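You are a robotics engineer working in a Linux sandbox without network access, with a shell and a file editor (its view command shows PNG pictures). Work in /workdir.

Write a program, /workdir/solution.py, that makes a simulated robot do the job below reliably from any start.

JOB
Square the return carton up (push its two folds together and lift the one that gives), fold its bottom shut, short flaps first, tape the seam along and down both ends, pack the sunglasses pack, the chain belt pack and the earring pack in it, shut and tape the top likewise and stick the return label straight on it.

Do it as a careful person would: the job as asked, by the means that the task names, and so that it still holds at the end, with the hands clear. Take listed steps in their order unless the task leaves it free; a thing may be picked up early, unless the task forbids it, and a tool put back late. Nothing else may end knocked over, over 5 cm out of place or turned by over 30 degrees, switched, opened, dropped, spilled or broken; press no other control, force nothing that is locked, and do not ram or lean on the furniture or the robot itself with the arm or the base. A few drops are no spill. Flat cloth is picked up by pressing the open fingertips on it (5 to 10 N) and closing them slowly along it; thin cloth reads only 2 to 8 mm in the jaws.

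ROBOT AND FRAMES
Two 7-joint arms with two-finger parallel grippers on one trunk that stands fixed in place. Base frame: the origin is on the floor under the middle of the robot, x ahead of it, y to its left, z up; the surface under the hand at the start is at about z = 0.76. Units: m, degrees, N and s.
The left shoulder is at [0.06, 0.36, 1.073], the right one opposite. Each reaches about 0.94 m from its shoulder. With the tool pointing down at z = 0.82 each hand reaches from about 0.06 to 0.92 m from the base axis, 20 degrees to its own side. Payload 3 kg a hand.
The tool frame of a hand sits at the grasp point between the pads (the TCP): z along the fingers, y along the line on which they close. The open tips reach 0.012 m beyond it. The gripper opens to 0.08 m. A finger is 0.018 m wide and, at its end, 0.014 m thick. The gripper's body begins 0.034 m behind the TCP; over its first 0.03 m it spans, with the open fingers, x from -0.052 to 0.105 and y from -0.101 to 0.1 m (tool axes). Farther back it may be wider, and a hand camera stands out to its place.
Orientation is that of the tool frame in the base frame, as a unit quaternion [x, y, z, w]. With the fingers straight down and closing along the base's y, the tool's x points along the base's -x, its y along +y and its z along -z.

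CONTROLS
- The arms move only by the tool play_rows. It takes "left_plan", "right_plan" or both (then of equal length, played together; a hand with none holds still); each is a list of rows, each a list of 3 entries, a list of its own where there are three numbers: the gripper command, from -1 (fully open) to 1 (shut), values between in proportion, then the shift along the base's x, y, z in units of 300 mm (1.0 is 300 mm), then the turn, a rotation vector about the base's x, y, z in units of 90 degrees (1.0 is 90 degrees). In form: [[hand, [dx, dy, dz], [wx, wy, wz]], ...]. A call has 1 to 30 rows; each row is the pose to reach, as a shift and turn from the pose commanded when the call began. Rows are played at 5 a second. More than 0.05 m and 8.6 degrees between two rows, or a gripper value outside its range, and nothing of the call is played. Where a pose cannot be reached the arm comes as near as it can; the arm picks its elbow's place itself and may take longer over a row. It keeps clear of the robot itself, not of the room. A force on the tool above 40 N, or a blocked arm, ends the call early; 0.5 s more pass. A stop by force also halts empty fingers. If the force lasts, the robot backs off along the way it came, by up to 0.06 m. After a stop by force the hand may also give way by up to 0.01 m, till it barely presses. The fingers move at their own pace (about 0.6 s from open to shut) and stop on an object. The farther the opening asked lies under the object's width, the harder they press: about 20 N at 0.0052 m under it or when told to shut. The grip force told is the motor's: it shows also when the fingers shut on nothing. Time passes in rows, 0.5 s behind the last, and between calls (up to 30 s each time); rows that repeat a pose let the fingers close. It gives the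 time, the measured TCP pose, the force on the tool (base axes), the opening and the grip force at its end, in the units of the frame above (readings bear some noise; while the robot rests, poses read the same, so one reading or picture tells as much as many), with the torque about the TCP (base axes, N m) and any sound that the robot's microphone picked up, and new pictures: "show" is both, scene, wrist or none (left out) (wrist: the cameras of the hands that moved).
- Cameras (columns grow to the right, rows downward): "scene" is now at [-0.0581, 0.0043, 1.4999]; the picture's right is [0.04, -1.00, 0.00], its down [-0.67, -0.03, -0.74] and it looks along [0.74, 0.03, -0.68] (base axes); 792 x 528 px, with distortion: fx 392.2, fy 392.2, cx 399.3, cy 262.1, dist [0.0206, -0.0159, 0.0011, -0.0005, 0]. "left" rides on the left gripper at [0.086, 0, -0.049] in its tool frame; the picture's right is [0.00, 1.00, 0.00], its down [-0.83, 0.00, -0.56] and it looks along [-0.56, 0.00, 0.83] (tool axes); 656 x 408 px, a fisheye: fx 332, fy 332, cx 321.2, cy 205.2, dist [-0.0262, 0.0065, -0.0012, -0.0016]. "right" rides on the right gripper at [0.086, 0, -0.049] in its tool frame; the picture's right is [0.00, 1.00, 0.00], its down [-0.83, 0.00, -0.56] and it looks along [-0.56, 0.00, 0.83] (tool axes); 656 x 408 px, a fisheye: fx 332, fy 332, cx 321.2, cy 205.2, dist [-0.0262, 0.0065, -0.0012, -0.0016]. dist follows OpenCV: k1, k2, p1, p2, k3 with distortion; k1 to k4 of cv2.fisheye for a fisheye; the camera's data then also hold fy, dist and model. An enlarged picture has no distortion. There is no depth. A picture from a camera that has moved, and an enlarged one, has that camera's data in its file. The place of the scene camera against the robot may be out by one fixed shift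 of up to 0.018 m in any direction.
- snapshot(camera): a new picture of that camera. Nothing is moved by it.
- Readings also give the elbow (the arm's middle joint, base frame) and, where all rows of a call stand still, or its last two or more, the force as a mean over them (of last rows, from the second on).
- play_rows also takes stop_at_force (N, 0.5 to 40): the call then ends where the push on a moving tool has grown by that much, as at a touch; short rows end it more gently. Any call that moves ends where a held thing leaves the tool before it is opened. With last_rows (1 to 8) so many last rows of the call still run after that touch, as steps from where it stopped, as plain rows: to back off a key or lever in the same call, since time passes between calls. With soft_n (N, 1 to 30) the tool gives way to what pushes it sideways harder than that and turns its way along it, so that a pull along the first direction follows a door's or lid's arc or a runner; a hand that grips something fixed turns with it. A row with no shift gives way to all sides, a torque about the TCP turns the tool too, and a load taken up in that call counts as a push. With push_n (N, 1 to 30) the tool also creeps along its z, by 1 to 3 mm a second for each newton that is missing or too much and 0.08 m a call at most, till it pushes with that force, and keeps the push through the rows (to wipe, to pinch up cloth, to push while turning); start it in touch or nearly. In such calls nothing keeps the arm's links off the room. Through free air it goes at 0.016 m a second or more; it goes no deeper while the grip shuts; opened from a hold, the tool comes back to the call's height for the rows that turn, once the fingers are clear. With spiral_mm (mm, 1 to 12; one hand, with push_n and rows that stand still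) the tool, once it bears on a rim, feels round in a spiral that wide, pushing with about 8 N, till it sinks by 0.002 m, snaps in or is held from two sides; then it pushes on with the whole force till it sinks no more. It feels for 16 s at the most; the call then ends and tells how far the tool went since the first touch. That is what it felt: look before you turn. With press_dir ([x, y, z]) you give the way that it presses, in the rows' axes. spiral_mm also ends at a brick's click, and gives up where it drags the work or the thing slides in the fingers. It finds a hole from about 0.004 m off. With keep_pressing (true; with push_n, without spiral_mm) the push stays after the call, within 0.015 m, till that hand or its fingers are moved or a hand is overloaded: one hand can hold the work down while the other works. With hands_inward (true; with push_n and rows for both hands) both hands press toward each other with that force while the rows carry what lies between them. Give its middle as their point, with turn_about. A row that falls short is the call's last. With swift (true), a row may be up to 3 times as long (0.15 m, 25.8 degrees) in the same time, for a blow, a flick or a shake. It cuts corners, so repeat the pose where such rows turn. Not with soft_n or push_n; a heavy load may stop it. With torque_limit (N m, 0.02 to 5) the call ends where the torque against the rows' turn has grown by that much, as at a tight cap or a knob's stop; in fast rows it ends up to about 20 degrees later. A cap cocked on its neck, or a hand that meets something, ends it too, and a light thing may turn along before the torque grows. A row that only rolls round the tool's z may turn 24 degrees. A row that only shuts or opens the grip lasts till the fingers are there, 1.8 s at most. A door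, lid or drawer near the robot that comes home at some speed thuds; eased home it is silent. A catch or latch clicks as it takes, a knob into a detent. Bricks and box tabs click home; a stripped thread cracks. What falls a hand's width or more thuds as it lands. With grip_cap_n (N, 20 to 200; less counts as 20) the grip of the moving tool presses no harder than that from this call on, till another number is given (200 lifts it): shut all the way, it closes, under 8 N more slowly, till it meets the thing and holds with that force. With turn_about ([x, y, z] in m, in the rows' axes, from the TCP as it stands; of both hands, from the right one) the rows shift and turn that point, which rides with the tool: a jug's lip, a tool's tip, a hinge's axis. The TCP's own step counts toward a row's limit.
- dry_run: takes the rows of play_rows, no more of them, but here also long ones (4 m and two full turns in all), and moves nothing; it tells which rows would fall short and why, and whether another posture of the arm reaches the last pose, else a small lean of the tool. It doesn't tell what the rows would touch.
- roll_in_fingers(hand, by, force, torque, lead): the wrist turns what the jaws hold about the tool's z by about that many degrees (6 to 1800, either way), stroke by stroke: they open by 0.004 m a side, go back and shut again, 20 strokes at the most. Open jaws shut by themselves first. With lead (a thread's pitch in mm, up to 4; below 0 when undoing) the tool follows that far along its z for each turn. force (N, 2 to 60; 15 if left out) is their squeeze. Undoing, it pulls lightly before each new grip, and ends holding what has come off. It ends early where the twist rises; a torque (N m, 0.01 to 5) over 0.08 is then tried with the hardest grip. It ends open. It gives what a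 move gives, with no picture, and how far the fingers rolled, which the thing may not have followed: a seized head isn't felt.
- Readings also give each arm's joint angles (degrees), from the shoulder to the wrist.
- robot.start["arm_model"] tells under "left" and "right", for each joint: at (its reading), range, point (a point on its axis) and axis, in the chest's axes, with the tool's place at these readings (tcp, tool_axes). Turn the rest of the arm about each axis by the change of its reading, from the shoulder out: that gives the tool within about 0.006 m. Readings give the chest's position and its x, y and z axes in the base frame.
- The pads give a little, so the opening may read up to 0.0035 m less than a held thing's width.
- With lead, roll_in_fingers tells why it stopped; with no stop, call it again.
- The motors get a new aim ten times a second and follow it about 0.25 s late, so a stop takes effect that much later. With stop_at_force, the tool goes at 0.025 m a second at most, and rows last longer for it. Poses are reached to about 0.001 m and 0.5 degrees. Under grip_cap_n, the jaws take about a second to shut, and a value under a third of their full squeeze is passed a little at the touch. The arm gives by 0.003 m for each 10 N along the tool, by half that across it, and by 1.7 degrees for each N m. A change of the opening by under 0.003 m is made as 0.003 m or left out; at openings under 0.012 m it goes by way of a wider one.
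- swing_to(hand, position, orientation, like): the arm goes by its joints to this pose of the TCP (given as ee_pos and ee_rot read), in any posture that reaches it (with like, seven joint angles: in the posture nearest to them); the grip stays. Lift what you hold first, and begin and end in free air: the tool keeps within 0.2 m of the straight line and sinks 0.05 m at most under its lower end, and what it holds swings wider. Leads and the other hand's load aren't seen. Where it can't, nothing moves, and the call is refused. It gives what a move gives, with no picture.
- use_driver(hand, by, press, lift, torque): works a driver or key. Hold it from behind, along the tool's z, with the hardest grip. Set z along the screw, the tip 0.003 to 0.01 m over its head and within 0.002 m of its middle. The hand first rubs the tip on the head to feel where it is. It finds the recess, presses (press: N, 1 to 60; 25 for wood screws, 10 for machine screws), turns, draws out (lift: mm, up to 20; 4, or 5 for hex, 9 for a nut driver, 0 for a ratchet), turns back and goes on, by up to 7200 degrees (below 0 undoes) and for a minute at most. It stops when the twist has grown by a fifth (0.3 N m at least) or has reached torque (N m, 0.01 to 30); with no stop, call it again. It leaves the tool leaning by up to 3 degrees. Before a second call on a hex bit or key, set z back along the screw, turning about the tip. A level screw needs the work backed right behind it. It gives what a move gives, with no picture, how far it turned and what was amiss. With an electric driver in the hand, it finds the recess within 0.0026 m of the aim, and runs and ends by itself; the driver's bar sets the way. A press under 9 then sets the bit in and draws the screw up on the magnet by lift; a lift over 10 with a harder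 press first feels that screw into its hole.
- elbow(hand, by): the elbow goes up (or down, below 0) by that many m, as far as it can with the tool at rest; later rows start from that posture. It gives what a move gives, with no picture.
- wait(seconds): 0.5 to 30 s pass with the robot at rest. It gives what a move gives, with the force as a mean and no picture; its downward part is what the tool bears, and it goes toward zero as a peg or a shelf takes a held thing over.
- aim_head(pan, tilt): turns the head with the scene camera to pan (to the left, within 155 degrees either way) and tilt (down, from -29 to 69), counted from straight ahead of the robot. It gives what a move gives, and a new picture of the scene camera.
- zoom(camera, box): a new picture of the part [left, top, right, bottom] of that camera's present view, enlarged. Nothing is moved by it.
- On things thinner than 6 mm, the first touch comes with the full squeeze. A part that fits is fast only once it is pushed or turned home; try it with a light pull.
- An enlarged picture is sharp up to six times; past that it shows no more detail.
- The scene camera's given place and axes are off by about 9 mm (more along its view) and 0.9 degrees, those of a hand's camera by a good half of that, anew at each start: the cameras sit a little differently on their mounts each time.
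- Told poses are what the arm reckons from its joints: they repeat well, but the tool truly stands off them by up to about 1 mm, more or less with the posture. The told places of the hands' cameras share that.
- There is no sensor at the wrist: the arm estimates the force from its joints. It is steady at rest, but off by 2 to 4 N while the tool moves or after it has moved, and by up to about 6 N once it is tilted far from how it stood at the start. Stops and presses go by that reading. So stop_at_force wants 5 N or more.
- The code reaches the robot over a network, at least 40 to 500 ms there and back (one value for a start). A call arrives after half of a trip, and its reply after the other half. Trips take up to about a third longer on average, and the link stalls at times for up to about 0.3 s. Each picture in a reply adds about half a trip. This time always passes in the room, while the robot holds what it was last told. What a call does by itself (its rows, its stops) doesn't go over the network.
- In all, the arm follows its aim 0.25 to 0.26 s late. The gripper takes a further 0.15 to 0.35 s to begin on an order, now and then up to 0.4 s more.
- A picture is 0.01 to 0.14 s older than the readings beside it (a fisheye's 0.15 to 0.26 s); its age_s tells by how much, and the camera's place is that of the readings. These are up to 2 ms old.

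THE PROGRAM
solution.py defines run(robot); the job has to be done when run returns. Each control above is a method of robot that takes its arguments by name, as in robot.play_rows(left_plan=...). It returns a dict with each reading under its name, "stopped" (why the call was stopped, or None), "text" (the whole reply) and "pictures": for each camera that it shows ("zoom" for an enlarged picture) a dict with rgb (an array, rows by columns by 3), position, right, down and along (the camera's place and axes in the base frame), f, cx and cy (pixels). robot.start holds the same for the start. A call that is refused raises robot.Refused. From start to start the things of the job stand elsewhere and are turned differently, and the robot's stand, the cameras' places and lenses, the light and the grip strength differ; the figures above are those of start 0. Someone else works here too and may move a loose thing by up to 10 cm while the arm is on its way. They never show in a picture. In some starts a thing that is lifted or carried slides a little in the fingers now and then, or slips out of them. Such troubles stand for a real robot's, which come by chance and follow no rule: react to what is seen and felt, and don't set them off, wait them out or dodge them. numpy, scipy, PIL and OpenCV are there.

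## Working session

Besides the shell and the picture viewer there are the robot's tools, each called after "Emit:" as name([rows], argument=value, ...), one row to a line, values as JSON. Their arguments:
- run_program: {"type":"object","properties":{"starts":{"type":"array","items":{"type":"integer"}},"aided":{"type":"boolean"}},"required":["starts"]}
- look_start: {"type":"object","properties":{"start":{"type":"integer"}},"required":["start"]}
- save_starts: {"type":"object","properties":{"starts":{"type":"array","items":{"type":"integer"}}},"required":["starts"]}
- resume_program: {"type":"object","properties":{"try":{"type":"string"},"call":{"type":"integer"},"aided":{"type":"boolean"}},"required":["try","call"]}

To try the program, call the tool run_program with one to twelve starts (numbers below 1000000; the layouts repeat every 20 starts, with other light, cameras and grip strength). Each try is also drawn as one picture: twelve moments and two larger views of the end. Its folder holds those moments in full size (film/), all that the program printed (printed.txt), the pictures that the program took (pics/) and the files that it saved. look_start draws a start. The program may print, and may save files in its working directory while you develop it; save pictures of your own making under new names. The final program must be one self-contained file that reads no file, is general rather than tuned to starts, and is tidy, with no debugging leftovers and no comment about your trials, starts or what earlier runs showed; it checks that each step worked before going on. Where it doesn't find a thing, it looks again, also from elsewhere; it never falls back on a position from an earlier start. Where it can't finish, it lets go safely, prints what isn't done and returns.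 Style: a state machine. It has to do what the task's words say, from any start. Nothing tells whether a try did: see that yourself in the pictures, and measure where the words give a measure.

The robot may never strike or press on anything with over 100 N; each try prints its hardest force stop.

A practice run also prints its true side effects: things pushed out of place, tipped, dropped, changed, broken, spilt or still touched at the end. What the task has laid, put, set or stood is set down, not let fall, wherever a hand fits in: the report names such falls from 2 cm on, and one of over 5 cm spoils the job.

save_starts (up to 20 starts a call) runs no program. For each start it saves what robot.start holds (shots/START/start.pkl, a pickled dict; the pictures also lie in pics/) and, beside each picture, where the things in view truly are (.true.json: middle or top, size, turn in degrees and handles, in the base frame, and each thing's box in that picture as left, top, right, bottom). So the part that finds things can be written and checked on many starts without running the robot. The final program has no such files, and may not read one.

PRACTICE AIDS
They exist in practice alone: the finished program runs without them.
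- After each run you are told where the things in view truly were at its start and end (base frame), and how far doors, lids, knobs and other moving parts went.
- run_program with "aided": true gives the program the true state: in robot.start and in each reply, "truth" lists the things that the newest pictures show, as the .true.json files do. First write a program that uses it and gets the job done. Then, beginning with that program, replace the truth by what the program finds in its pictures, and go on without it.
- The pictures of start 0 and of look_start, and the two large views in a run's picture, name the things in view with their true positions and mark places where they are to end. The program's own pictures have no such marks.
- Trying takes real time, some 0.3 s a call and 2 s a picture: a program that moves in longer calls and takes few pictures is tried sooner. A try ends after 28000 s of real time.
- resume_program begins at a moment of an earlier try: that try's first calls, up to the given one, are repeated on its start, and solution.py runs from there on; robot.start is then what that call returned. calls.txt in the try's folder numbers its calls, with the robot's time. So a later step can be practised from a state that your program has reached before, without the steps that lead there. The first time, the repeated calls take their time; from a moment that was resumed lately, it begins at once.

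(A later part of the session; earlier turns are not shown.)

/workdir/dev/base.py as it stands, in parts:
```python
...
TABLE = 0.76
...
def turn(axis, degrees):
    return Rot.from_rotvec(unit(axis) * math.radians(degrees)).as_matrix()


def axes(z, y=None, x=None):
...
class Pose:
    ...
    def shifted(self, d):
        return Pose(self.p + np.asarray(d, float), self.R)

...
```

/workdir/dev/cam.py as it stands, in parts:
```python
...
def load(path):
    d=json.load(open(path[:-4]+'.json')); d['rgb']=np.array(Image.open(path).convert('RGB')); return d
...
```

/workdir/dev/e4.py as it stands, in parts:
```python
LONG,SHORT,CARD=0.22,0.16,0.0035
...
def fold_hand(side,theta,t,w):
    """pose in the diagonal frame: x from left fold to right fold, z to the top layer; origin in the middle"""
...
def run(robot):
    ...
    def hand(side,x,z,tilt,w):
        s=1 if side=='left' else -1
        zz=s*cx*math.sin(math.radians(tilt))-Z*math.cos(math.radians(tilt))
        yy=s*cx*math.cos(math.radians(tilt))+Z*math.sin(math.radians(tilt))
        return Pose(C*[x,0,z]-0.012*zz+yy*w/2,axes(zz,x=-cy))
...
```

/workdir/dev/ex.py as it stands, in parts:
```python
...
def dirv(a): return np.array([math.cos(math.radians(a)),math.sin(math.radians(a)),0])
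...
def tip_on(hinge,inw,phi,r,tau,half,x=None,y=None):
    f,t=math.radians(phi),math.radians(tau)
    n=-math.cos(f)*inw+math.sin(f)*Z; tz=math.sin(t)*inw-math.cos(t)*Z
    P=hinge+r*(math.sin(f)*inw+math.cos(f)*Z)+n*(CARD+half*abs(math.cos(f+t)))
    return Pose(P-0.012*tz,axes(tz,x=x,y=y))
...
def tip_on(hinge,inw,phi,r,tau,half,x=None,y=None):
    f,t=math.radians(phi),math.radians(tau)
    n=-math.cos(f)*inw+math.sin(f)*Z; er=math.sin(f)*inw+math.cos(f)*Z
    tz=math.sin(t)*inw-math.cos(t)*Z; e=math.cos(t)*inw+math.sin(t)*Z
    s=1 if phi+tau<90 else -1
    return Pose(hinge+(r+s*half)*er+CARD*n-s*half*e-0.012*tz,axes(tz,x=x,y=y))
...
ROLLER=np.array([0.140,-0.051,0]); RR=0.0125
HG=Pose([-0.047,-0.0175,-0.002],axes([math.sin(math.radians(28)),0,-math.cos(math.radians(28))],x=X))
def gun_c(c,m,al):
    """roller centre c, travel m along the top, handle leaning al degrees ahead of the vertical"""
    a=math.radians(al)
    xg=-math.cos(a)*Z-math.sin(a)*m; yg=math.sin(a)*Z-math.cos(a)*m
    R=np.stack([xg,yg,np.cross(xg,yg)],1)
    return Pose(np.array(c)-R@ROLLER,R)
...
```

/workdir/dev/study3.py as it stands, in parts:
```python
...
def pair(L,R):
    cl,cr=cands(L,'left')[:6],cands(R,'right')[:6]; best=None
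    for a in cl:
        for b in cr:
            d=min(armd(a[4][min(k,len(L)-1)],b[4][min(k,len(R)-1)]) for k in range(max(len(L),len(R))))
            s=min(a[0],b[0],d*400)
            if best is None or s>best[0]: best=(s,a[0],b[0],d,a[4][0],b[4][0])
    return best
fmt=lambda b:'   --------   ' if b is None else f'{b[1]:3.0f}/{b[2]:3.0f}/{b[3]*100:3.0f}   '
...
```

```bash
cd /workdir; cat > dev/study4.py <<'EOF'
exec(open('dev/study3.py').read().split("if __name__")[0])
exec(open('dev/e4.py').read().split("def run(")[0])
import multiprocessing as mp
rad=math.radians
def pre(s,rim,phi,side,tau=42):
    return tip_on(np.array([s*0.11,0.025*side,rim]),-s*X,phi,0.042,max(tau,8-phi),0.014,x=side*Y)
def pinch(e,s,rim,phi,d=0.018,r=0.068,p=10,cam=1):
    f=rad(phi); p=rad(p)
    er=-s*Y*math.sin(f)+Z*math.cos(f); n=s*Y*math.cos(f)+Z*math.sin(f)
    tz=-e*X*math.cos(p)-er*math.sin(p)
    return Pose(e*X*(0.11-d)+s*Y*0.08+Z*(rim+CARD)+r*er+n*CARD/2,axes(tz,y=cam*np.cross(tz,er+1e-3*e*X)))
def wall(az,dist,h,p,cam=-1):
    n=dirv(az); tz=-n*math.cos(rad(p))-Z*math.sin(rad(p))
    return Pose(n*dist+Z*h-0.012*tz,axes(tz,x=cam*(Z-n)))
def stages(name,rim):
    top=rim+0.007
    if name=='square':
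        D=lambda h,roll:Pose(Z*h,turn(Z,180+38)@turn(X,-roll))
        w=[(66,.23,0),(68,.23,45),(70,.22,90),(75,.14,90),(135,.135,90)]
        return [D(h,r)*fold_hand('left',th,90,.025) for th,h,r in w[2:]],[D(h,r)*fold_hand('right',th,90,.025) for th,h,r in w[2:]]
    if name in('pre+','pre-'):
        sd=1 if name=='pre+' else -1
        return [[pre(s,rim,0,sd).shifted(s*X*0.06+Z*0.08),pre(s,rim,-45 if rim<.15 else 0,sd),pre(s,rim,90,sd),pre(s,rim,130,sd)] for s in (1,-1)]
    if name=='near':
        return [pinch(1,1,rim,a) for a in (-38 if rim<.15 else 0,20,73)],[Pose(-Y*0.05+Z*(rim+h),axes(-Z,x=-Y)) for h in (0.14,0.01,0.14)]
    if name=='far':
        return [pinch(1,1,rim,a) for a in (60,60,73)],[pinch(-1,-1,rim,0,d=-0.06)]+[pinch(-1,-1,rim,a) for a in (0,35,73)]
    if name=='tape':
        g=lambda x,up,al: gun_c(X*x+Z*(top+up),X,al)*HG
        e=0.1135+RR
        tz=-X*math.sin(rad(50))-Z*math.cos(rad(50))
        return [Pose(X*0.07+Z*top-0.012*tz,axes(tz,x=-X))],[g(-e-0.03,-0.05,-55),g(-e,-0.055,-55),g(-e,0,-55),g(-0.11,RR,-20),g(0.02,RR,-20),g(0.02,0.02,-50),g(0,0.13,-50)]
    if name in('flip+','flip-'):
        sd=1 if name=='flip+' else -1; out=[]
        for az in (0,180):
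            out.append([(Pose(Z*h,turn(X,sd*a))*wall(az,0.1135,0,p,1)) for a,h,p in ((0,.131,5),(0,.17,5),(45,.2,0),(90,.2,0),(135,.2,-10),(180,.15,-35),(180,.056,-40))])
        return out
def job(a):
    name,rim,x,y,psi=a
    B=Pose([x,y,TABLE],turn(Z,psi)); L,R=stages(name,rim)
    b=pair([B*p for p in L],[B*p for p in R])
    return fmt(b)
PS=((0.48,-0.16),(0.50,-0.25),(0.59,-0.25),(0.62,-0.22),(0.66,-0.10))
def table(names,psis):
    with mp.Pool(2) as pool:
        for name,rim in names:
            print(name,rim,psis)
            for x,y in PS: print('  ',x,y,*pool.map(job,[(name,rim,x,y,psi) for psi in psis]),flush=True)
if __name__=='__main__':
    table([('square',.1795),('pre+',.1795),('pre-',.1795),('near',.1795),('far',.1795),('tape',.1795),('tape',.104),('flip+',.1795),('flip-',.1795)],(70,85,100,115,130))
EOF
export OMP_NUM_THREADS=1; time python3 dev/study4.py
```

```text
Traceback (most recent call last):
  File "/workdir/dev/study4.py", line 1, in <module>
    exec(open('dev/study3.py').read().split("if __name__")[0])
    ~~~~^^^^^^^^^^^^^^^^^^^^^^^^^^^^^^^^^^^^^^^^^^^^^^^^^^^^^^
  File "<string>", line 1
    exec(open('dev/study1.py').read().split("
                                            ^
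SyntaxError: unterminated string literal (detected at line 1)

real	0m0.043s
user	0m0.031s
sys	0m0.008s
```

```bash
cd /workdir; sed -i '1s/.*/exec(open("dev\/study3.py").read().rsplit("if __na"+"me__",1)[0])/' dev/study4.py; export OMP_NUM_THREADS=1; time python3 dev/study4.py
```

```text
square 0.1795 (70, 85, 100, 115, 130)
   0.48 -0.16  24/-53/ 21       --------     10/-37/ 16     27/-46/ 15       --------   
   0.5 -0.25  25/-48/ 19       --------      9/-34/ 15       --------       --------   
   0.59 -0.25  34/-52/ 24      6/-41/ 21       --------       --------       --------   
   0.62 -0.22  35/-56/ 25       --------       --------       --------       --------   
   0.66 -0.1  40/-51/ 25       --------       --------       --------       --------   
pre+ 0.1795 (70, 85, 100, 115, 130)
   0.48 -0.16  40/ 10/  7     31/ 21/  7     11/  8/  7     17/ 20/  7     11/ 35/  7   
   0.5 -0.25  40/  9/  7     31/ 27/  7     10/ 25/  7     14/ 31/  7      2/ 40/  7   
   0.59 -0.25  40/  6/  7     34/ 32/  7     23/ 37/  7      4/ 40/  7     -6/ 40/  5   
   0.62 -0.22  40/  7/  7     38/ 36/  7     25/ 40/  7      8/ 40/  7     -6/ 33/  7   
   0.66 -0.1  40/ 10/  7     40/ 34/  7     30/ 31/  7     14/ 40/  7       --------   
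pre- 0.1795 (70, 85, 100, 115, 130)
   0.48 -0.16  23/  8/  6     13/ 23/  6     10/ 33/  7      2/ 27/  7     12/ 19/  7   
   0.5 -0.25  26/ 21/  5     19/ 31/  7     18/ 29/  7     -2/ 22/  7      1/ 14/  7   
   0.59 -0.25  31/ 22/  5     25/ 33/  7     24/ 28/  7     15/ 21/  7       --------   
   0.62 -0.22  33/ 20/  5     25/ 33/  7     24/ 28/  7     21/ 21/  7       --------   
   0.66 -0.1  30/ 11/  6     28/ 28/  6     20/ 33/  7     20/ 24/  7       --------   
near 0.1795 (70, 85, 100, 115, 130)
   0.48 -0.16   8/ 26/  2     15/ 27/  2     24/ 28/  2       --------       --------   
   0.5 -0.25   2/ 26/  2     11/ 27/  2     24/ 26/  2       --------       --------   
   0.59 -0.25    --------      3/ 40/  2     18/ 40/  2      6/ 28/  2       --------   
   0.62 -0.22    --------      1/ 40/  2     15/ 40/  2     12/ 29/  2       --------   
   0.66 -0.1    --------      1/ 40/  2     10/ 40/  2     21/ 36/  2       --------   
far 0.1795 (70, 85, 100, 115, 130)
   0.48 -0.16   8/-61/ 24     15/-24/ 21     32/-18/ 17     23/-14/ 24       --------   
   0.5 -0.25   2/-59/ 24     12/-24/ 19     29/-24/ 17     18/-15/ 24       --------   
   0.59 -0.25    --------      3/-10/ 23     20/ -5/ 24     28/-16/ 17       --------   
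   0.62 -0.22    --------      1/  4/ 19     15/  2/ 24       --------       --------   
   0.66 -0.1    --------      1/ 19/  7     10/ 18/ 22       --------       --------   
tape 0.1795 (70, 85, 100, 115, 130)
   0.48 -0.16    --------     40/-10/  5     29/-25/  8      5/-18/  8      9/ -1/ 11   
   0.5 -0.25  40/-14/  4     40/-10/  8     33/-22/  8      0/ -8/ 10     11/  8/ 15   
   0.59 -0.25  40/ -8/  4     40/-21/ 10     40/-12/ 11      7/  4/ 11      5/ 23/ 16   
   0.62 -0.22  40/-14/  3     40/-10/ -1     40/ -8/ 10     11/ 15/ 11      1/ 25/ 16   
   0.66 -0.1    --------     40/-13/  4     40/ -9/ 10     21/  2/ 10      5/ 24/ 10   
tape 0.104 (70, 85, 100, 115, 130)
   0.48 -0.16    --------     40/-79/ 10     33/-39/ 10     12/-43/ -4     17/-25/ -6   
   0.5 -0.25  40/-25/  9     40/-72/ -3     31/-65/ 10      5/-29/ -5     16/ -9/  2   
   0.59 -0.25  40/-76/ 10     40/-57/ -2     37/-53/ 10      8/-25/ 10      9/ -4/  6   
   0.62 -0.22    --------     40/-65/ 10     39/-42/ 10     12/-28/ -6      6/ -5/  6   
   0.66 -0.1    --------       --------     40/-25/ 10     23/-15/ 10      9/-14/  7   
flip+ 0.1795 (70, 85, 100, 115, 130)
   0.48 -0.16    --------       --------       --------       --------       --------   
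   0.5 -0.25    --------       --------       --------       --------       --------   
   0.59 -0.25    --------       --------       --------       --------       --------   
   0.62 -0.22    --------       --------       --------       --------       --------   
   0.66 -0.1    --------       --------       --------       --------       --------   
flip- 0.1795 (70, 85, 100, 115, 130)
   0.48 -0.16  40/-96/ 20     40/-56/  7     28/-54/ 18     12/-48/ 19       --------   
   0.5 -0.25  40/-89/ 21     39/-55/ 17     26/-55/ 18      6/-48/ 17       --------   
   0.59 -0.25  40/-83/ 27     40/-52/ 15     31/-43/ 19     11/-36/ 27       --------   
   0.62 -0.22  39/-80/ 20     40/-49/ 18     34/-45/ 26     15/-30/ 27       --------   
   0.66 -0.1  38/-61/ 14     40/-44/ 14     40/-33/ 22     28/-22/ 27       --------   
real	1m2.705s
user	1m48.964s
sys	0m0.114s
```

```bash
cd /workdir; python3 -c "
import pickle,numpy as np
np.set_printoptions(precision=4,suppress=True)
d=pickle.load(open('shots/0/start.pkl','rb'))
m=d['arm_model']['right']
for k,v in m.items(): print(k,np.array(v))
print([k for k in d])
"; grep -h -A1 -E "swing|^\[-?[0-9.]+, .*\]$" runs/023*/printed.txt runs/022*/printed.txt runs/027*/printed.txt| grep -E "swing|got|^\[" | head -30
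```

```text
at [ 13.78   2.28   4.62 117.85  -0.21  59.87  18.59]
range [[-164.  164.]
 [ -99.   99.]
 [-164.  164.]
 [   6.  174.]
 [-164.  164.]
 [ -33.  179.]
 [-209.  119.]]
point [[ 0.06   -0.36    0.    ]
 [ 0.06   -0.36    0.    ]
 [ 0.0722 -0.357   0.3158]
 [ 0.1504 -0.331   0.3125]
 [ 0.5047 -0.2127  0.1911]
 [ 0.5047 -0.2127  0.1911]
 [ 0.5882 -0.1848  0.0841]]
axis [[ 0.      0.      1.    ]
 [-0.2382  0.9712  0.    ]
 [ 0.0386  0.0095  0.9992]
 [-0.3156  0.9489  0.0032]
 [ 0.8202  0.2745 -0.5019]
 [-0.3174  0.9483  0.0001]
 [ 0.      0.0001 -1.    ]]
slides [False False False False False False False]
tcp [ 0.5882 -0.1848 -0.0159]
tool_axes [[-1.      0.0014  0.    ]
 [ 0.0014  1.      0.0001]
 [ 0.      0.0001 -1.    ]]
['stopped', 'text', 'time', 'left_ee_pos', 'left_ee_rot', 'left_ft_force', 'left_ft_torque', 'left_opening', 'left_gripper_force', 'left_joint angles', 'left_elbow', 'right_ee_pos', 'right_ee_rot', 'right_ft_force', 'right_ft_torque', 'right_opening', 'right_gripper_force', 'right_joint angles', 'right_elbow', 'chest position', 'chest axes', 'head pan, tilt', 'pictures', 'arm_model']
   swing right [-14.  18. -10. 125.  56.  26.  89.] 28
    got [-13.2, 18.2, -10.1, 125.3, 56.9, 25.4, 88.9]
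[-17.0, 0.6, -12.5, 147.6, 114.6, 57.5, -91.7]
   swing right [   7.    3.   11.  113.   -1.   64. -162.] 30
    got [8.5, 3.2, 9.5, 113.3, -0.7, 63.7, -161.5]
   swing left [  7.   1.  21. 139. 105.  64.  39.] 12
    got [15.5, 1.4, 12.2, 138.9, 105.6, 64.6, 38.7]
   swing right [-24.  23.   4. 108.  68.  97.  46.] 29
    got [-22.4, 23.6, 2.2, 107.8, 68.0, 97.7, 45.7]
[-72.5, -49.2, 109.5, 103.5, 148.3, -30.9, -116.6]
```

```bash
cd /workdir; mkdir -p src; cat > src/a_geom.py <<'EOF'
import math

import cv2
import numpy as np
from scipy.optimize import least_squares, minimize
from scipy.spatial.transform import Rotation as Rot

X, Y, Z = np.eye(3)
SIDES = ("left", "right")
TABLE = 0.76


def sin(degrees):
    return math.sin(math.radians(degrees))


def cos(degrees):
    return math.cos(math.radians(degrees))


def unit(v):
    return np.asarray(v, float) / np.linalg.norm(v)


def heading(degrees):
    return np.array([cos(degrees), sin(degrees), 0.0])


def azimuth(v):
    return math.degrees(math.atan2(v[1], v[0]))


def wrap(degrees, period=360.0):
    return (degrees + period / 2) % period - period / 2


def turn(axis, degrees):
    return Rot.from_rotvec(unit(axis) * math.radians(degrees)).as_matrix()


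def axes(z, x):
    """The rotation whose z axis is z and whose x axis lies as near to x as it can."""
    z = unit(z)
    x = unit(np.asarray(x, float) - z * np.dot(x, z))
    return np.stack([x, np.cross(z, x), z], 1)


class Pose:
    def __init__(self, p, R=None):
        self.p = np.array(p, float)
        self.R = np.eye(3) if R is None else np.array(R, float)

    def __mul__(self, other):
        if isinstance(other, Pose):
            return Pose(self.p + self.R @ other.p, self.R @ other.R)
        return self.p + np.asarray(other, float) @ self.R.T

    def inv(self):
        return Pose(-self.R.T @ self.p, self.R.T)

    def shifted(self, d):
        return Pose(self.p + np.asarray(d, float), self.R)

    def back(self, distance):
        return self.shifted(-distance * self.R[:, 2])

    def turned(self, axis, degrees, about=None):
        T = turn(axis, degrees)
        centre = self.p if about is None else np.asarray(about, float)
        return Pose(centre + T @ (self.p - centre), T @ self.R)

    def gap(self, other):
        return (float(np.linalg.norm(other.p - self.p)),
                math.degrees(Rot.from_matrix(other.R @ self.R.T).magnitude()))

    def toward(self, other, s):
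        w = Rot.from_matrix(other.R @ self.R.T).as_rotvec()
        return Pose(self.p + s * (other.p - self.p), Rot.from_rotvec(s * w).as_matrix() @ self.R)

    @property
    def yaw(self):
        return azimuth(self.R[:, 0])


def placed(x, y, yaw, z=TABLE):
    return Pose([x, y, z], turn(Z, yaw))


def tip(point, z, x):
    """The tool pose that has the ends of the fingers at the point."""
    return Pose(point, axes(z, x)).back(0.012)


def refine(poses, step, spin):
    """The same way, with poses put in between so that none is too far from the one before."""
    way = [poses[0]]
    for goal in poses[1:]:
        start = way[-1]
        distance, angle = start.gap(goal)
        n = max(1, math.ceil(max(distance / step, angle / spin) - 1e-6))
        way += [start.toward(goal, (k + 1) / n) for k in range(n)]
    return way
EOF
cat > src/b_chain.py <<'EOF'


class Chain:
    """Kinematics of one arm, for many postures at once."""

    RADII = np.array([0.07, 0.07, 0.065, 0.065, 0.065, 0.06, 0.055, 0.05, 0.055, 0.05, 0.048, 0.04, 0.04, 0.025, 0.015])
    HAND = np.array([[0, 0, -0.21], [0, 0, -0.14], [0, 0.07, -0.07], [0, -0.07, -0.07], [0.096, 0, -0.069], [0, 0, 0]])

    def __init__(self, model, chest):
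        self.q0 = np.radians(model["at"])
        self.limits = np.radians(model["range"])
        self.points = np.array(model["point"]) + chest
        self.axes = np.array([unit(a) for a in model["axis"]])
        self.tcp = np.array(model["tcp"]) + chest
        self.tool = Rot.from_matrix(np.array(model["tool_axes"]).T).as_matrix()
        self.skews = [np.cross(np.eye(3), a) for a in self.axes]
        self.shoulder = self.points[0]

    def forward(self, q):
        R, t = np.tile(np.eye(3), (len(q), 1, 1)), np.zeros((len(q), 3))
        points, ways = [], []
        for i, K in enumerate(self.skews):
            points.append(R @ self.points[i] + t)
            ways.append(R @ self.axes[i])
            d = (q[:, i] - self.q0[i])[:, None, None]
            R = R @ (np.eye(3) + np.sin(d) * K + (1 - np.cos(d)) * (K @ K))
            t = points[-1] - R @ self.points[i]
        return R @ self.tcp + t, R @ self.tool, np.stack(points, 1), np.stack(ways, 1)

    def solve(self, q, pose, rounds):
        """The postures nearest to q that reach the pose, and by how much each misses it."""
        middle, half = self.limits.mean(1), np.ptp(self.limits, axis=1) / 2
        for left in range(rounds, -1, -1):
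            p, R, points, ways = self.forward(q)
            e = np.c_[pose.p - p, 0.3 * Rot.from_matrix(pose.R @ R.transpose(0, 2, 1)).as_rotvec()]
            if not left:
                return q, np.linalg.norm(e, axis=1)
            Jt = np.concatenate([np.cross(ways, p[:, None] - points), 0.3 * ways], 2)
            J = Jt.transpose(0, 2, 1)
            ease = -0.05 * ((q - middle) / half) ** 9 * (left > 2)
            e = e - (J @ ease[..., None])[..., 0]
            dq = ease + (Jt @ np.linalg.solve(J @ Jt + 1e-4 * np.eye(6), e[..., None]))[..., 0]
            dq *= np.minimum(1, 0.35 / (np.abs(dq).max(1, keepdims=True) + 1e-9))
            q = np.clip(q + dq, *self.limits.T)

    def balls(self, q):
        """Centres of the balls that stand for the arm: base, shoulder, upper arm, elbow, forearm, wrist, hand."""
        p, R, at, ways = self.forward(q)
        arm = [at[:, 0] - 0.14 * Z, at[:, 0], (at[:, 0] + at[:, 2]) / 2, at[:, 2], at[:, 3],
               at[:, 4] - 0.28 * ways[:, 4], at[:, 4] - 0.15 * ways[:, 4], at[:, 4] + 0.05 * ways[:, 5], at[:, 4]]
        return np.concatenate([np.stack(arm, 1), p[:, None] + self.HAND @ R.transpose(0, 2, 1)], 1)

    def room(self, a, b, these=slice(None), those=slice(None)):
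        d = np.linalg.norm(a[..., these, None, :] - b[..., None, those, :], axis=-1)
        return (d - self.RADII[these, None] - self.RADII[those]).min((-1, -2))

    def comfort(self, q):
        """How far postures are from joint limits, singularities, the arm itself and the table, in degrees."""
        balls, degrees = self.balls(q), np.degrees(q)
        trunk = np.linalg.norm(balls[:, 4:, :2] - [-0.05, 0], axis=2) - self.RADII[4:] - 0.13
        return np.stack([np.degrees(np.minimum(q - self.limits[:, 0], self.limits[:, 1] - q)).min(1),
                         degrees[:, 5] - 8, degrees[:, 3] - 32,
                         500 * self.room(balls, balls, slice(7, None), slice(0, 3)),
                         1000 * (balls[:, 3:11, 2] - self.RADII[3:11] - TABLE).min(1), 500 * trunk.min(1)], 1)

    def seeds(self, pose):
        aim = math.radians(azimuth(pose.back(0.2).p - self.shoulder))
        shoulders = [(0, 0.2, 0), (0, -0.5, 0)] + [(s * a, b, -s * a) for s in (1, -1)
                                                   for a, b in ((0.8, 0.5), (1.2, 1.0), (1.0, -0.7))]
        return np.array([[aim + a, b, c, 2.1, e, 1.2, g] for a, b, c in shoulders
                         for e in (-1.6, 0, 1.6) for g in (-2.8, -0.8, 1.2)])

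    def follow(self, q, poses):
        """Leads postures along a way; gives those that get through, as (way, posture, joint), and their comfort."""
        track, worst = [], np.full((len(q), 6), 60.0)
        for k, pose in enumerate(refine(poses, 0.12, 25)):
            q, miss = self.solve(q, pose, 4 if k else 22)
            good = miss < 0.004
            q, worst, track = q[good], worst[good], [t[good] for t in track]
            if not len(q):
                break
            track.append(q)
            worst = np.minimum(worst, self.comfort(q))
        return np.array(track), worst
EOF
cat > dev/study5.py <<'EOF'
import pickle,sys
exec(open('src/a_geom.py').read()+open('src/b_chain.py').read())
d=pickle.load(open('/workdir/shots/0/start.pkl','rb'))
C={h:Chain(d['arm_model'][h],np.array([0,0,1.073])) for h in SIDES}
CARD=0.0035; ROLLER=np.array([0.140,-0.051,0]); RR=0.0125
HG=Pose([-0.047,-0.0175,-0.002],axes([sin(28),0,-cos(28)],x=X))
def gun_c(c,m,al):
    xg=-cos(al)*Z-sin(al)*m; yg=sin(al)*Z-cos(al)*m
    R=np.stack([xg,yg,np.cross(xg,yg)],1)
    return Pose(np.array(c)-R@ROLLER,R)
def tip_on(hinge,inw,phi,r,tau,half,x):
    n=-cos(phi)*inw+sin(phi)*Z; er=sin(phi)*inw+cos(phi)*Z
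    tz=sin(tau)*inw-cos(tau)*Z; e=cos(tau)*inw+sin(tau)*Z
    s=1 if phi+tau<90 else -1
    return tip(hinge+(r+s*half)*er+CARD*n-s*half*e,tz,x)
def best(h,poses):
    tr,w=C[h].follow(C[h].seeds(poses[0]),poses)
    if not len(w): return None
    s=w.min(1); k=s.argmax()
    return s[k],'J64stb'[w[k].argmin()],np.degrees(tr[:,k])
def cell(h,poses):
    b=best(h,poses)
    return '  --' if b is None else f'{b[0]:3.0f}{b[1]}'
PS=((0.48,-0.16),(0.50,-0.25),(0.59,-0.25),(0.62,-0.22),(0.66,-0.10))
def table(name,L,R,psis=(70,85,100,115,130),ps=PS):
    print(name,psis)
    for x,y in ps:
        print(f'  {x:.2f} {y:.2f}',*(' |'+''.join(cell(h,[placed(x,y,psi)*p for p in w]) for h,w in zip(SIDES,(L,R)) if w) for psi in psis),flush=True)
def pre(s,rim,phi,side,tau=42):
    return tip_on(np.array([s*0.11,0.025*side,rim]),-s*X,phi,0.042,max(tau,8-phi),0.014,x=side*Y)
def pinch(e,s,rim,phi,d=0.018,r=0.068,p=10):
    er=-s*Y*sin(phi)+Z*cos(phi); n=s*Y*cos(phi)+Z*sin(phi)
    return Pose(e*X*(0.11-d)+s*Y*0.08+Z*(rim+CARD)+r*er+n*CARD/2,axes(-e*X*cos(p)-er*sin(p),er+1e-3*e*X))
def wall(az,dist,h,p,cam=-1):
    n=heading(az)
    return tip(n*dist+Z*h,-n*cos(p)-Z*sin(p),cam*(Z-n))
def tape(rim,a0=-55,a1=-20,H=HG):
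    top=rim+0.007; e=0.1135+RR
    g=lambda x,up,al: gun_c(X*x+Z*(top+up),X,al)*H
    return [tip(X*0.07+Z*top,-X*sin(50)-Z*cos(50),-X)],[g(-e-0.03,-0.05,a0),g(-e,-0.055,a0),g(-e,0,a0),g(-0.11,RR,a1),g(0.02,RR,a1),g(0.02,0.02,-50),g(0,0.13,-50)]
if __name__=='__main__':
    for rim in (.1795,.104):
        table(f'tape {rim}',*tape(rim))
        table('far',[pinch(1,1,rim,a) for a in (-38 if rim<.15 else 0,20,73)],[pinch(-1,-1,rim,0,d=-0.06)]+[pinch(-1,-1,rim,a) for a in (0,35,73)])
    for sd in (1,-1):
        table(f'flip {sd}',*[[(Pose(Z*h,turn(X,sd*a))*wall(az,0.1135,0,p,1)) for a,h,p in ((0,.131,5),(0,.17,5),(45,.2,0),(90,.2,0),(135,.2,-10),(180,.15,-35),(180,.056,-40))] for az in (0,180)])
EOF
export OMP_NUM_THREADS=1; time python3 dev/study5.py
```

```text
tape 0.1795 (70, 85, 100, 115, 130)
  0.48 -0.16  | 556  --  | 416 -46  | 296 116  | 176 20J  | 246 25J
  0.50 -0.25  | 526 -26  | 346  86  | 23b 17J  | 156 22J  | 186 27J
  0.59 -0.25  | 464 -66  | 486  16  | 336 196  | 17b 366  | 236 436
  0.62 -0.22  | 444-106  | 50J  66  | 366 236  | 176 296  | 246 376
  0.66 -0.10  | 49J  --  | 57J -2b  | 476 116  | 336 236  | 216 37J
far (70, 85, 100, 115, 130)
  0.48 -0.16  |  8J 14J  | 15J 25J  | 28J 39J  |  -- 54J  |  -- 404
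  0.50 -0.25  |  2J 20J  | 12J 34J  | 25J 49J  |  -- 494  |  -- 234
  0.59 -0.25  |  -- 35J  |  3J 49J  | 20J 464  |  6J -54  |  --  --
  0.62 -0.22  |  -- 39J  |  1J 53J  | 15J 40J  | 12J  --  |  --  --
  0.66 -0.10  |  -- 45J  |  1J 57J  | 10J 374  | 28J  --  |  --  --
tape 0.104 (70, 85, 100, 115, 130)
  0.48 -0.16  | 33t  --  | 19t -66  | 136 12J  | 17J 19J  | 21J 23J
  0.50 -0.25  | 44t  --  | 26t  8J  | 15t 16J  | 19J 21J  | 26J 25J
  0.59 -0.25  | 454-15b  | 45t 156  | 29b 296  | 15J 296  | 21J 396
  0.62 -0.22  | 434  --  | 48t  8J  | 32t 196  | 18b 246  | 19J 364
  0.66 -0.10  | 48J  --  | 51t -06  | 45b 186  | 28b 276  | 19t 34J
far (70, 85, 100, 115, 130)
  0.48 -0.16  |-32b 19J  |-15t 29J  |-14t 43J  |  -- 56J  |  -- 384
  0.50 -0.25  |-33t 25J  | -66 38J  | -7t 52J  |  -- 464  |  -- 204
  0.59 -0.25  |  -- 39J  |-196 53J  | 106 434  |  --  --  |  --  --
  0.62 -0.22  |  -- 43J  |-21t 56J  |  9t 374  |  --  --  |  --  --
  0.66 -0.10  |  -- 48J  |-40t 57J  | -9t 344  | -4t  --  |  --  --
flip 1 (70, 85, 100, 115, 130)
  0.48 -0.16  |  --  --  |  --  --  |  --  --  |  --  --  |  --  --
  0.50 -0.25  |  --  --  |  --  --  |  --  --  |  --  --  |  --  --
  0.59 -0.25  |  --  --  |  --  --  |-107t  --  |  --  --  |  --  --
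  0.62 -0.22  |  --  --  |  --  --  |  --  --  |  --  --  |  --  --
  0.66 -0.10  |  --  --  |  --  --  |  --  --  |-142t  --  |  --  --
flip -1 (70, 85, 100, 115, 130)
  0.48 -0.16  |  0J 14J  |-17t 26J  |-14t 40J  |-35t 52J  |  -- 51J
  0.50 -0.25  |  0J 22J  |-24t 35J  |-11t 48J  |-21t 55J  |  -- 45J
  0.59 -0.25  |  7J 36J  |-23t 51J  | -8t 54J  | -7t 404  |  --  --
  0.62 -0.22  |  8J 40J  |-20t 54J  |-18t 51J  | -8t 324  |  --  --
  0.66 -0.10  |  6J 44J  |  0J 57J  |-29t 50J  | -36 234  |-18t  --
real	0m6.742s
user	0m6.545s
sys	0m0.096s
```

```bash
cd /workdir; cat > dev/study6.py <<'EOF'
exec(open('dev/study5.py').read().rsplit("if __na"+"me__",1)[0])
rev=lambda w:[p.turned(p.R[:,2],180) for p in w]
if __name__=='__main__':
    for rim in (.1795,.104):
        for p in (10,25):
            table(f'near rev {rim} {p}',rev([pinch(1,1,rim,a,p=p) for a in (-38 if rim<.15 else 0,20,73)]),None,(85,100,110,120,130))
    for sd in (1,-1):
        table(f'flip rev {sd}',*[rev([(Pose(Z*h,turn(X,sd*a))*wall(az,0.1135,0,p,1)) for a,h,p in ((0,.127,40),(0,.17,30),(45,.2,15),(90,.2,0),(135,.2,-10),(180,.15,-20),(180,.06,-22))]) for az in (0,180)],(85,100,110,120,130))
    for sd in (1,-1):
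        rim=.104
        table(f'pre {sd}',*[[pre(s,rim,0,sd).shifted(s*X*0.06+Z*0.08),pre(s,rim,-45 if rim<.15 else 0,sd),pre(s,rim,90,sd),pre(s,rim,130,sd)] for s in (1,-1)],(85,100,110,120,130))
EOF
export OMP_NUM_THREADS=1; time python3 dev/study6.py
```

```text
near rev 0.1795 10 (85, 100, 110, 120, 130)
  0.48 -0.16  | 34J  | 27t  |  9J  |  --  |  --
  0.50 -0.25  | 366  | 25J  |  4J  |  --  |  --
  0.59 -0.25  | 386  | 316  | 16J  |  --  |  --
  0.62 -0.22  | 396  | 336  | 23J  |  2J  |  --
  0.66 -0.10  | 43t  | 336  | 336  | 18J  |  --
near rev 0.1795 25 (85, 100, 110, 120, 130)
  0.48 -0.16  | 34J  | 26t  | 23J  |  1J  |-13b
  0.50 -0.25  | 40b  | 26t  | 126  |-20b  |-40b
  0.59 -0.25  | 486  | 306  | 206  | 10J  | -6b
  0.62 -0.22  | 454  | 376  | 236  | 156  |  4J
  0.66 -0.10  | 464  | 46t  | 33t  | 21t  | 17J
near rev 0.104 10 (85, 100, 110, 120, 130)
  0.48 -0.16  |-306  |-86t  |  --  |  --  |  --
  0.50 -0.25  |-336  |-87t  |  --  |  --  |  --
  0.59 -0.25  |-19t  |-59t  |  --  |  --  |  --
  0.62 -0.22  |-136  |-416  |-74t  |  --  |  --
  0.66 -0.10  |  1J  |-296  |-72t  |  --  |  --
near rev 0.104 25 (85, 100, 110, 120, 130)
  0.48 -0.16  |-33b  |  --  |  --  |-48b  |-58t
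  0.50 -0.25  |-33b  |  --  |  --  |-52b  |-57t
  0.59 -0.25  |-18t  |-42b  |  --  |-67b  |-71b
  0.62 -0.22  |-11t  |-37t  |  --  |-70b  |-71b
  0.66 -0.10  |  4t  |-29t  |-45t  |  --  |-71b
flip rev 1 (85, 100, 110, 120, 130)
  0.48 -0.16  | -86 24J  | -16 39J  |-45t 47J  |  -- 54J  |  -- 54J
  0.50 -0.25  | -7t 34J  | -16 46J  |-44t 53J  |  -- 54J  |  -- 45J
  0.59 -0.25  |-19t 50J  | -16 55J  | -36 454  |  -- 264  |  --  --
  0.62 -0.22  |-24t 52J  |  36 52J  | -56 394  |-27t 104  |  --  --
  0.66 -0.10  |-33t 54J  | -96 49J  |  16 32J  | -36  --  |  --  --
flip rev -1 (85, 100, 110, 120, 130)
  0.48 -0.16  |  --  --  |  --  --  |  --  --  |  --  --  |  --  --
  0.50 -0.25  |  --  --  |  --  --  |  --  --  |  --  --  |  --  --
  0.59 -0.25  |  --  --  |-113t  --  |  --  --  |  --  --  |  --  --
  0.62 -0.22  |  --  --  |  --  --  |  --  --  |  --  --  |  --  --
  0.66 -0.10  |  --  --  |  --  --  |  --  --  |  --  --  |  --  --
pre 1 (85, 100, 110, 120, 130)
  0.48 -0.16  | 18b 21J  |  66 31J  |  36 38J  |-12b 46J  |-18b 51J
  0.50 -0.25  | 20t 27J  |  9b 38J  |  16 45J  | -86 51J  |-25b 56J
  0.59 -0.25  | 36t 43J  | 18t 54J  | 13b 60J  | -1t 514  | -1t 344
  0.62 -0.22  | 45b 48J  | 23b 58J  | 16t 596  |  96 444  | -6t 224
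  0.66 -0.10  | 52J 54J  | 39t 60J  | 29b 554  | 17b 374  |  2b -34
pre -1 (85, 100, 110, 120, 130)
  0.48 -0.16  | 12t 20J  |  16 26J  |  3t 24J  |  86 19J  | -86 15J
  0.50 -0.25  | 126 266  | -5t 23J  |-15t 18J  | -5t 18J  |-44b 20J
  0.59 -0.25  | 16t 27J  | 106 22J  |  66 17J  | -1b 12J  |  4t  6J
  0.62 -0.22  | 22J 27J  | 12J 23J  |  56 17J  | 116 11J  | 10t  --
  0.66 -0.10  | 266 246  | 166 25J  | 126 20J  |  66 114  | 156  --
real	0m6.440s
user	0m6.390s
sys	0m0.036s
```

```bash
cd /workdir; cat > dev/study7.py <<'EOF'
exec(open('dev/study6.py').read().rsplit("if __na"+"me__",1)[0])
PSI=(90,100,110,120)
for rim in (.1795,.104):
    for p in (10,25):
        table(f'left far/right near {rim} {p}',[pinch(1,-1,rim,0,d=-0.05,p=p)]+[pinch(1,-1,rim,a,p=p) for a in (0,35,73)],[pinch(-1,1,rim,a,p=p) for a in (-38 if rim<.15 else 0,20,73)],PSI)
table('holder near',None,[Pose(Y*0.05+Z*(.1795+h),axes(-Z,x=Y)) for h in (0.14,0.01,0.14)],PSI)
EOF
export OMP_NUM_THREADS=1; time python3 dev/study7.py
```

```text
left far/right near 0.1795 10 (90, 100, 110, 120)
  0.48 -0.16  | 306 18J  | 206 30J  |  76 32J  |  -- 33J
  0.50 -0.25  | 306 30J  | 20J 34J  |  2J 35J  |  -- 34J
  0.59 -0.25  | 366 19J  | 29J 20J  | 12J 20J  |  -- 18J
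  0.62 -0.22  | 386 15J  | 316 14J  | 17J 12J  |  --  7J
  0.66 -0.10  | 396  7J  | 35t  5J  | 246  1J  | 15J  --
left far/right near 0.1795 25 (90, 100, 110, 120)
  0.48 -0.16  | 20J 15J  |  2J 28J  |  -- 37J  |  -- 37J
  0.50 -0.25  | 14J 28J  |  -- 37J  |  -- 38J  |  -- 38J
  0.59 -0.25  | 22J 24J  |  5J 25J  |  -- 25J  |  -- 154
  0.62 -0.22  | 28J 17J  | 11J 17J  |  -- 14J  |  --  --
  0.66 -0.10  | 366  6J  | 25J  3J  |  8J  --  |  --  --
left far/right near 0.104 10 (90, 100, 110, 120)
  0.48 -0.16  | 146 11J  |-26t 22J  |-76t 32J  |  -- 37J
  0.50 -0.25  |  96 23J  |-27t 33J  |-68t 39J  |  -- 38J
  0.59 -0.25  | 196 25J  |  9t 25J  |-40t 24J  |  -- 20J
  0.62 -0.22  | 216 20J  |  86 18J  |-28t 16J  |-56t 10J
  0.66 -0.10  | 216 13J  | 136  9J  | -6t  5J  |-44t  --
left far/right near 0.104 25 (90, 100, 110, 120)
  0.48 -0.16  |-41t  2J  |-68t 12J  |  -- 23J  |  -- 33J
  0.50 -0.25  |-35t 13J  |  -- 24J  |  -- 33J  |  -- 40J
  0.59 -0.25  | -26 25J  |-34t 28J  |  -- 26J  |  -- 12J
  0.62 -0.22  |  56 21J  |-25t 21J  |  -- 17J  |  --  --
  0.66 -0.10  | 106 11J  | -46  7J  |-45t  --  |  --  --
holder near (90, 100, 110, 120)
  0.48 -0.16  | 28J  | 27J  | 27J  | 27J
  0.50 -0.25  | 26J  | 25J  | 25J  | 26J
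  0.59 -0.25  | 41J  | 41J  | 41J  | 42J
  0.62 -0.22  | 48J  | 48J  | 48J  | 48J
  0.66 -0.10  | 536  | 55J  | 52J  | 50J
real	0m4.254s
user	0m4.152s
sys	0m0.036s
```

```bash
cd /workdir; cat > dev/study8.py <<'EOF'
exec(open('dev/study6.py').read().rsplit("if __na"+"me__",1)[0])
rim=.104
def put(x,th,tau,cam,y=0):
    R=turn(Y,-th)@turn(X,cam*tau)@axes(-Z,cam*Y)
    p=Pose([x,y,0.052],R)
    return [p.shifted(Z*0.2),p]
PSI=(70,85,100,115,130)
for cam in (1,-1):
    for x,th in ((-0.06,-27),(0,-12),(0.06,27)):
        w=put(x,th,-10,cam); print('tool z',np.round(w[0].R[:,2],2),'x',np.round(w[0].R[:,0],2))
        table(f'put cam {cam} x {x}',w,w,PSI)
EOF
export OMP_NUM_THREADS=1; time python3 dev/study8.py
```

```text
tool z [-0.45 -0.17 -0.88] x [-0.08  0.98 -0.15]
put cam 1 x -0.06 (70, 85, 100, 115, 130)
  0.48 -0.16  |-14t 33J  |-22b 34J  |-28t 32J  |-36b 31J  |-40b 30J
  0.50 -0.25  | -1t 31J  | -8b 30J  |-13b 29J  |-15t 28J  |-13b 28J
  0.59 -0.25  | 244 43J  | 22J 46J  | 19J 45J  | 174 44J  | 144 44J
  0.62 -0.22  | 254 466  | 23J 51J  | 20J 506  | 17J 446  | 164 41J
  0.66 -0.10  | 32J 516  | 27b 54J  | 24b 526  | 21b 486  | 19J 44J
tool z [-0.2  -0.17 -0.96] x [-0.04  0.98 -0.17]
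put cam 1 x 0 (70, 85, 100, 115, 130)
  0.48 -0.16  |-14b 286  |-19b 31J  |-26t 32J  |-25t 31J  |-23t 29J
  0.50 -0.25  |  5t 29J  |  3t 31J  | -2t 29J  |  6J 27J  | -4b 26J
  0.59 -0.25  | 304 39J  | 30J 47J  | 31J 45J  | 25b 43J  | 25b 41J
  0.62 -0.22  | 314 40J  | 30J 44J  | 31J 43J  | 29t 42J  | 28J 40J
  0.66 -0.10  | 33J 44J  | 31b 48J  | 28t 466  | 22t 436  | 23b 416
tool z [ 0.45 -0.17 -0.88] x [ 0.08  0.98 -0.15]
put cam 1 x 0.06 (70, 85, 100, 115, 130)
  0.48 -0.16  | 37t 126  | 39J 176  | 32J 196  | 24J 266  | 27t 29J
  0.50 -0.25  | 364 196  | 304 186  | 214 216  |  64 286  |  -- 29J
  0.59 -0.25  |  34 306  |  -- 36J  |  -- 416  |  -- 45J  |  -- 47J
  0.62 -0.22  | 104 326  |  -- 376  |  -- 436  |  -- 506  |  -- 54J
  0.66 -0.10  | 39J 30b  | 354 35b  | 304 446  | 204 496  |  24 526
tool z [-0.45  0.17 -0.88] x [-0.08 -0.98 -0.15]
put cam -1 x -0.06 (70, 85, 100, 115, 130)
  0.48 -0.16  | 23J 46J  | 16t 45J  |  2b 45J  | -5b 44J  |-15b 42J
  0.50 -0.25  | 29J 44J  | 24J 43J  | 19J 42J  | 11b 40J  |  2b 38J
  0.59 -0.25  |  -- 59J  |  -- 58J  | -34 57J  |  84 50J  | 14t 44J
  0.62 -0.22  |  -- 60J  |  -- 59J  | -24 57J  |  94 51J  | 154 41J
  0.66 -0.10  | 184 484  | 274 504  | 304 524  | 30J 49J  | 27J 43J
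tool z [-0.2   0.17 -0.96] x [-0.04 -0.98 -0.17]
put cam -1 x 0 (70, 85, 100, 115, 130)
  0.48 -0.16  | 32J 46J  | 34J 46J  | 20t 45J  |  3t 43J  | -4b 41J
  0.50 -0.25  | 294 44J  | 35t 43J  | 33t 41J  | 30J 40J  | 18t 38J
  0.59 -0.25  |  -- 546  |  -- 546  |  54 526  | 204 44J  | 274 42J
  0.62 -0.22  |  -- 53J  |  -- 536  |  34 54J  | 194 48J  | 264 38J
  0.66 -0.10  | 164 484  | 264 494  | 344 514  | 394 47J  | 36t 41J
tool z [ 0.45  0.17 -0.88] x [ 0.08 -0.98 -0.15]
put cam -1 x 0.06 (70, 85, 100, 115, 130)
  0.48 -0.16  | 434 26J  | 424 286  | 424 306  | 44t 32J  | 44J 30J
  0.50 -0.25  |  -- 28J  |  -- 31J  |  -- 33J  |  -- 38J  | -44 33J
  0.59 -0.25  |  -- 28J  |  -- 34J  |  -- 386  |  -- 34J  |  -- 29J
  0.62 -0.22  |  -- 26J  |  -- 346  |  -- 406  |  -- 36J  |  -- 29J
  0.66 -0.10  |  -- 31J  |  -- 336  |  -- 39J  |  -- 35J  |  -- 28J
real	0m4.508s
user	0m4.347s
sys	0m0.060s
```

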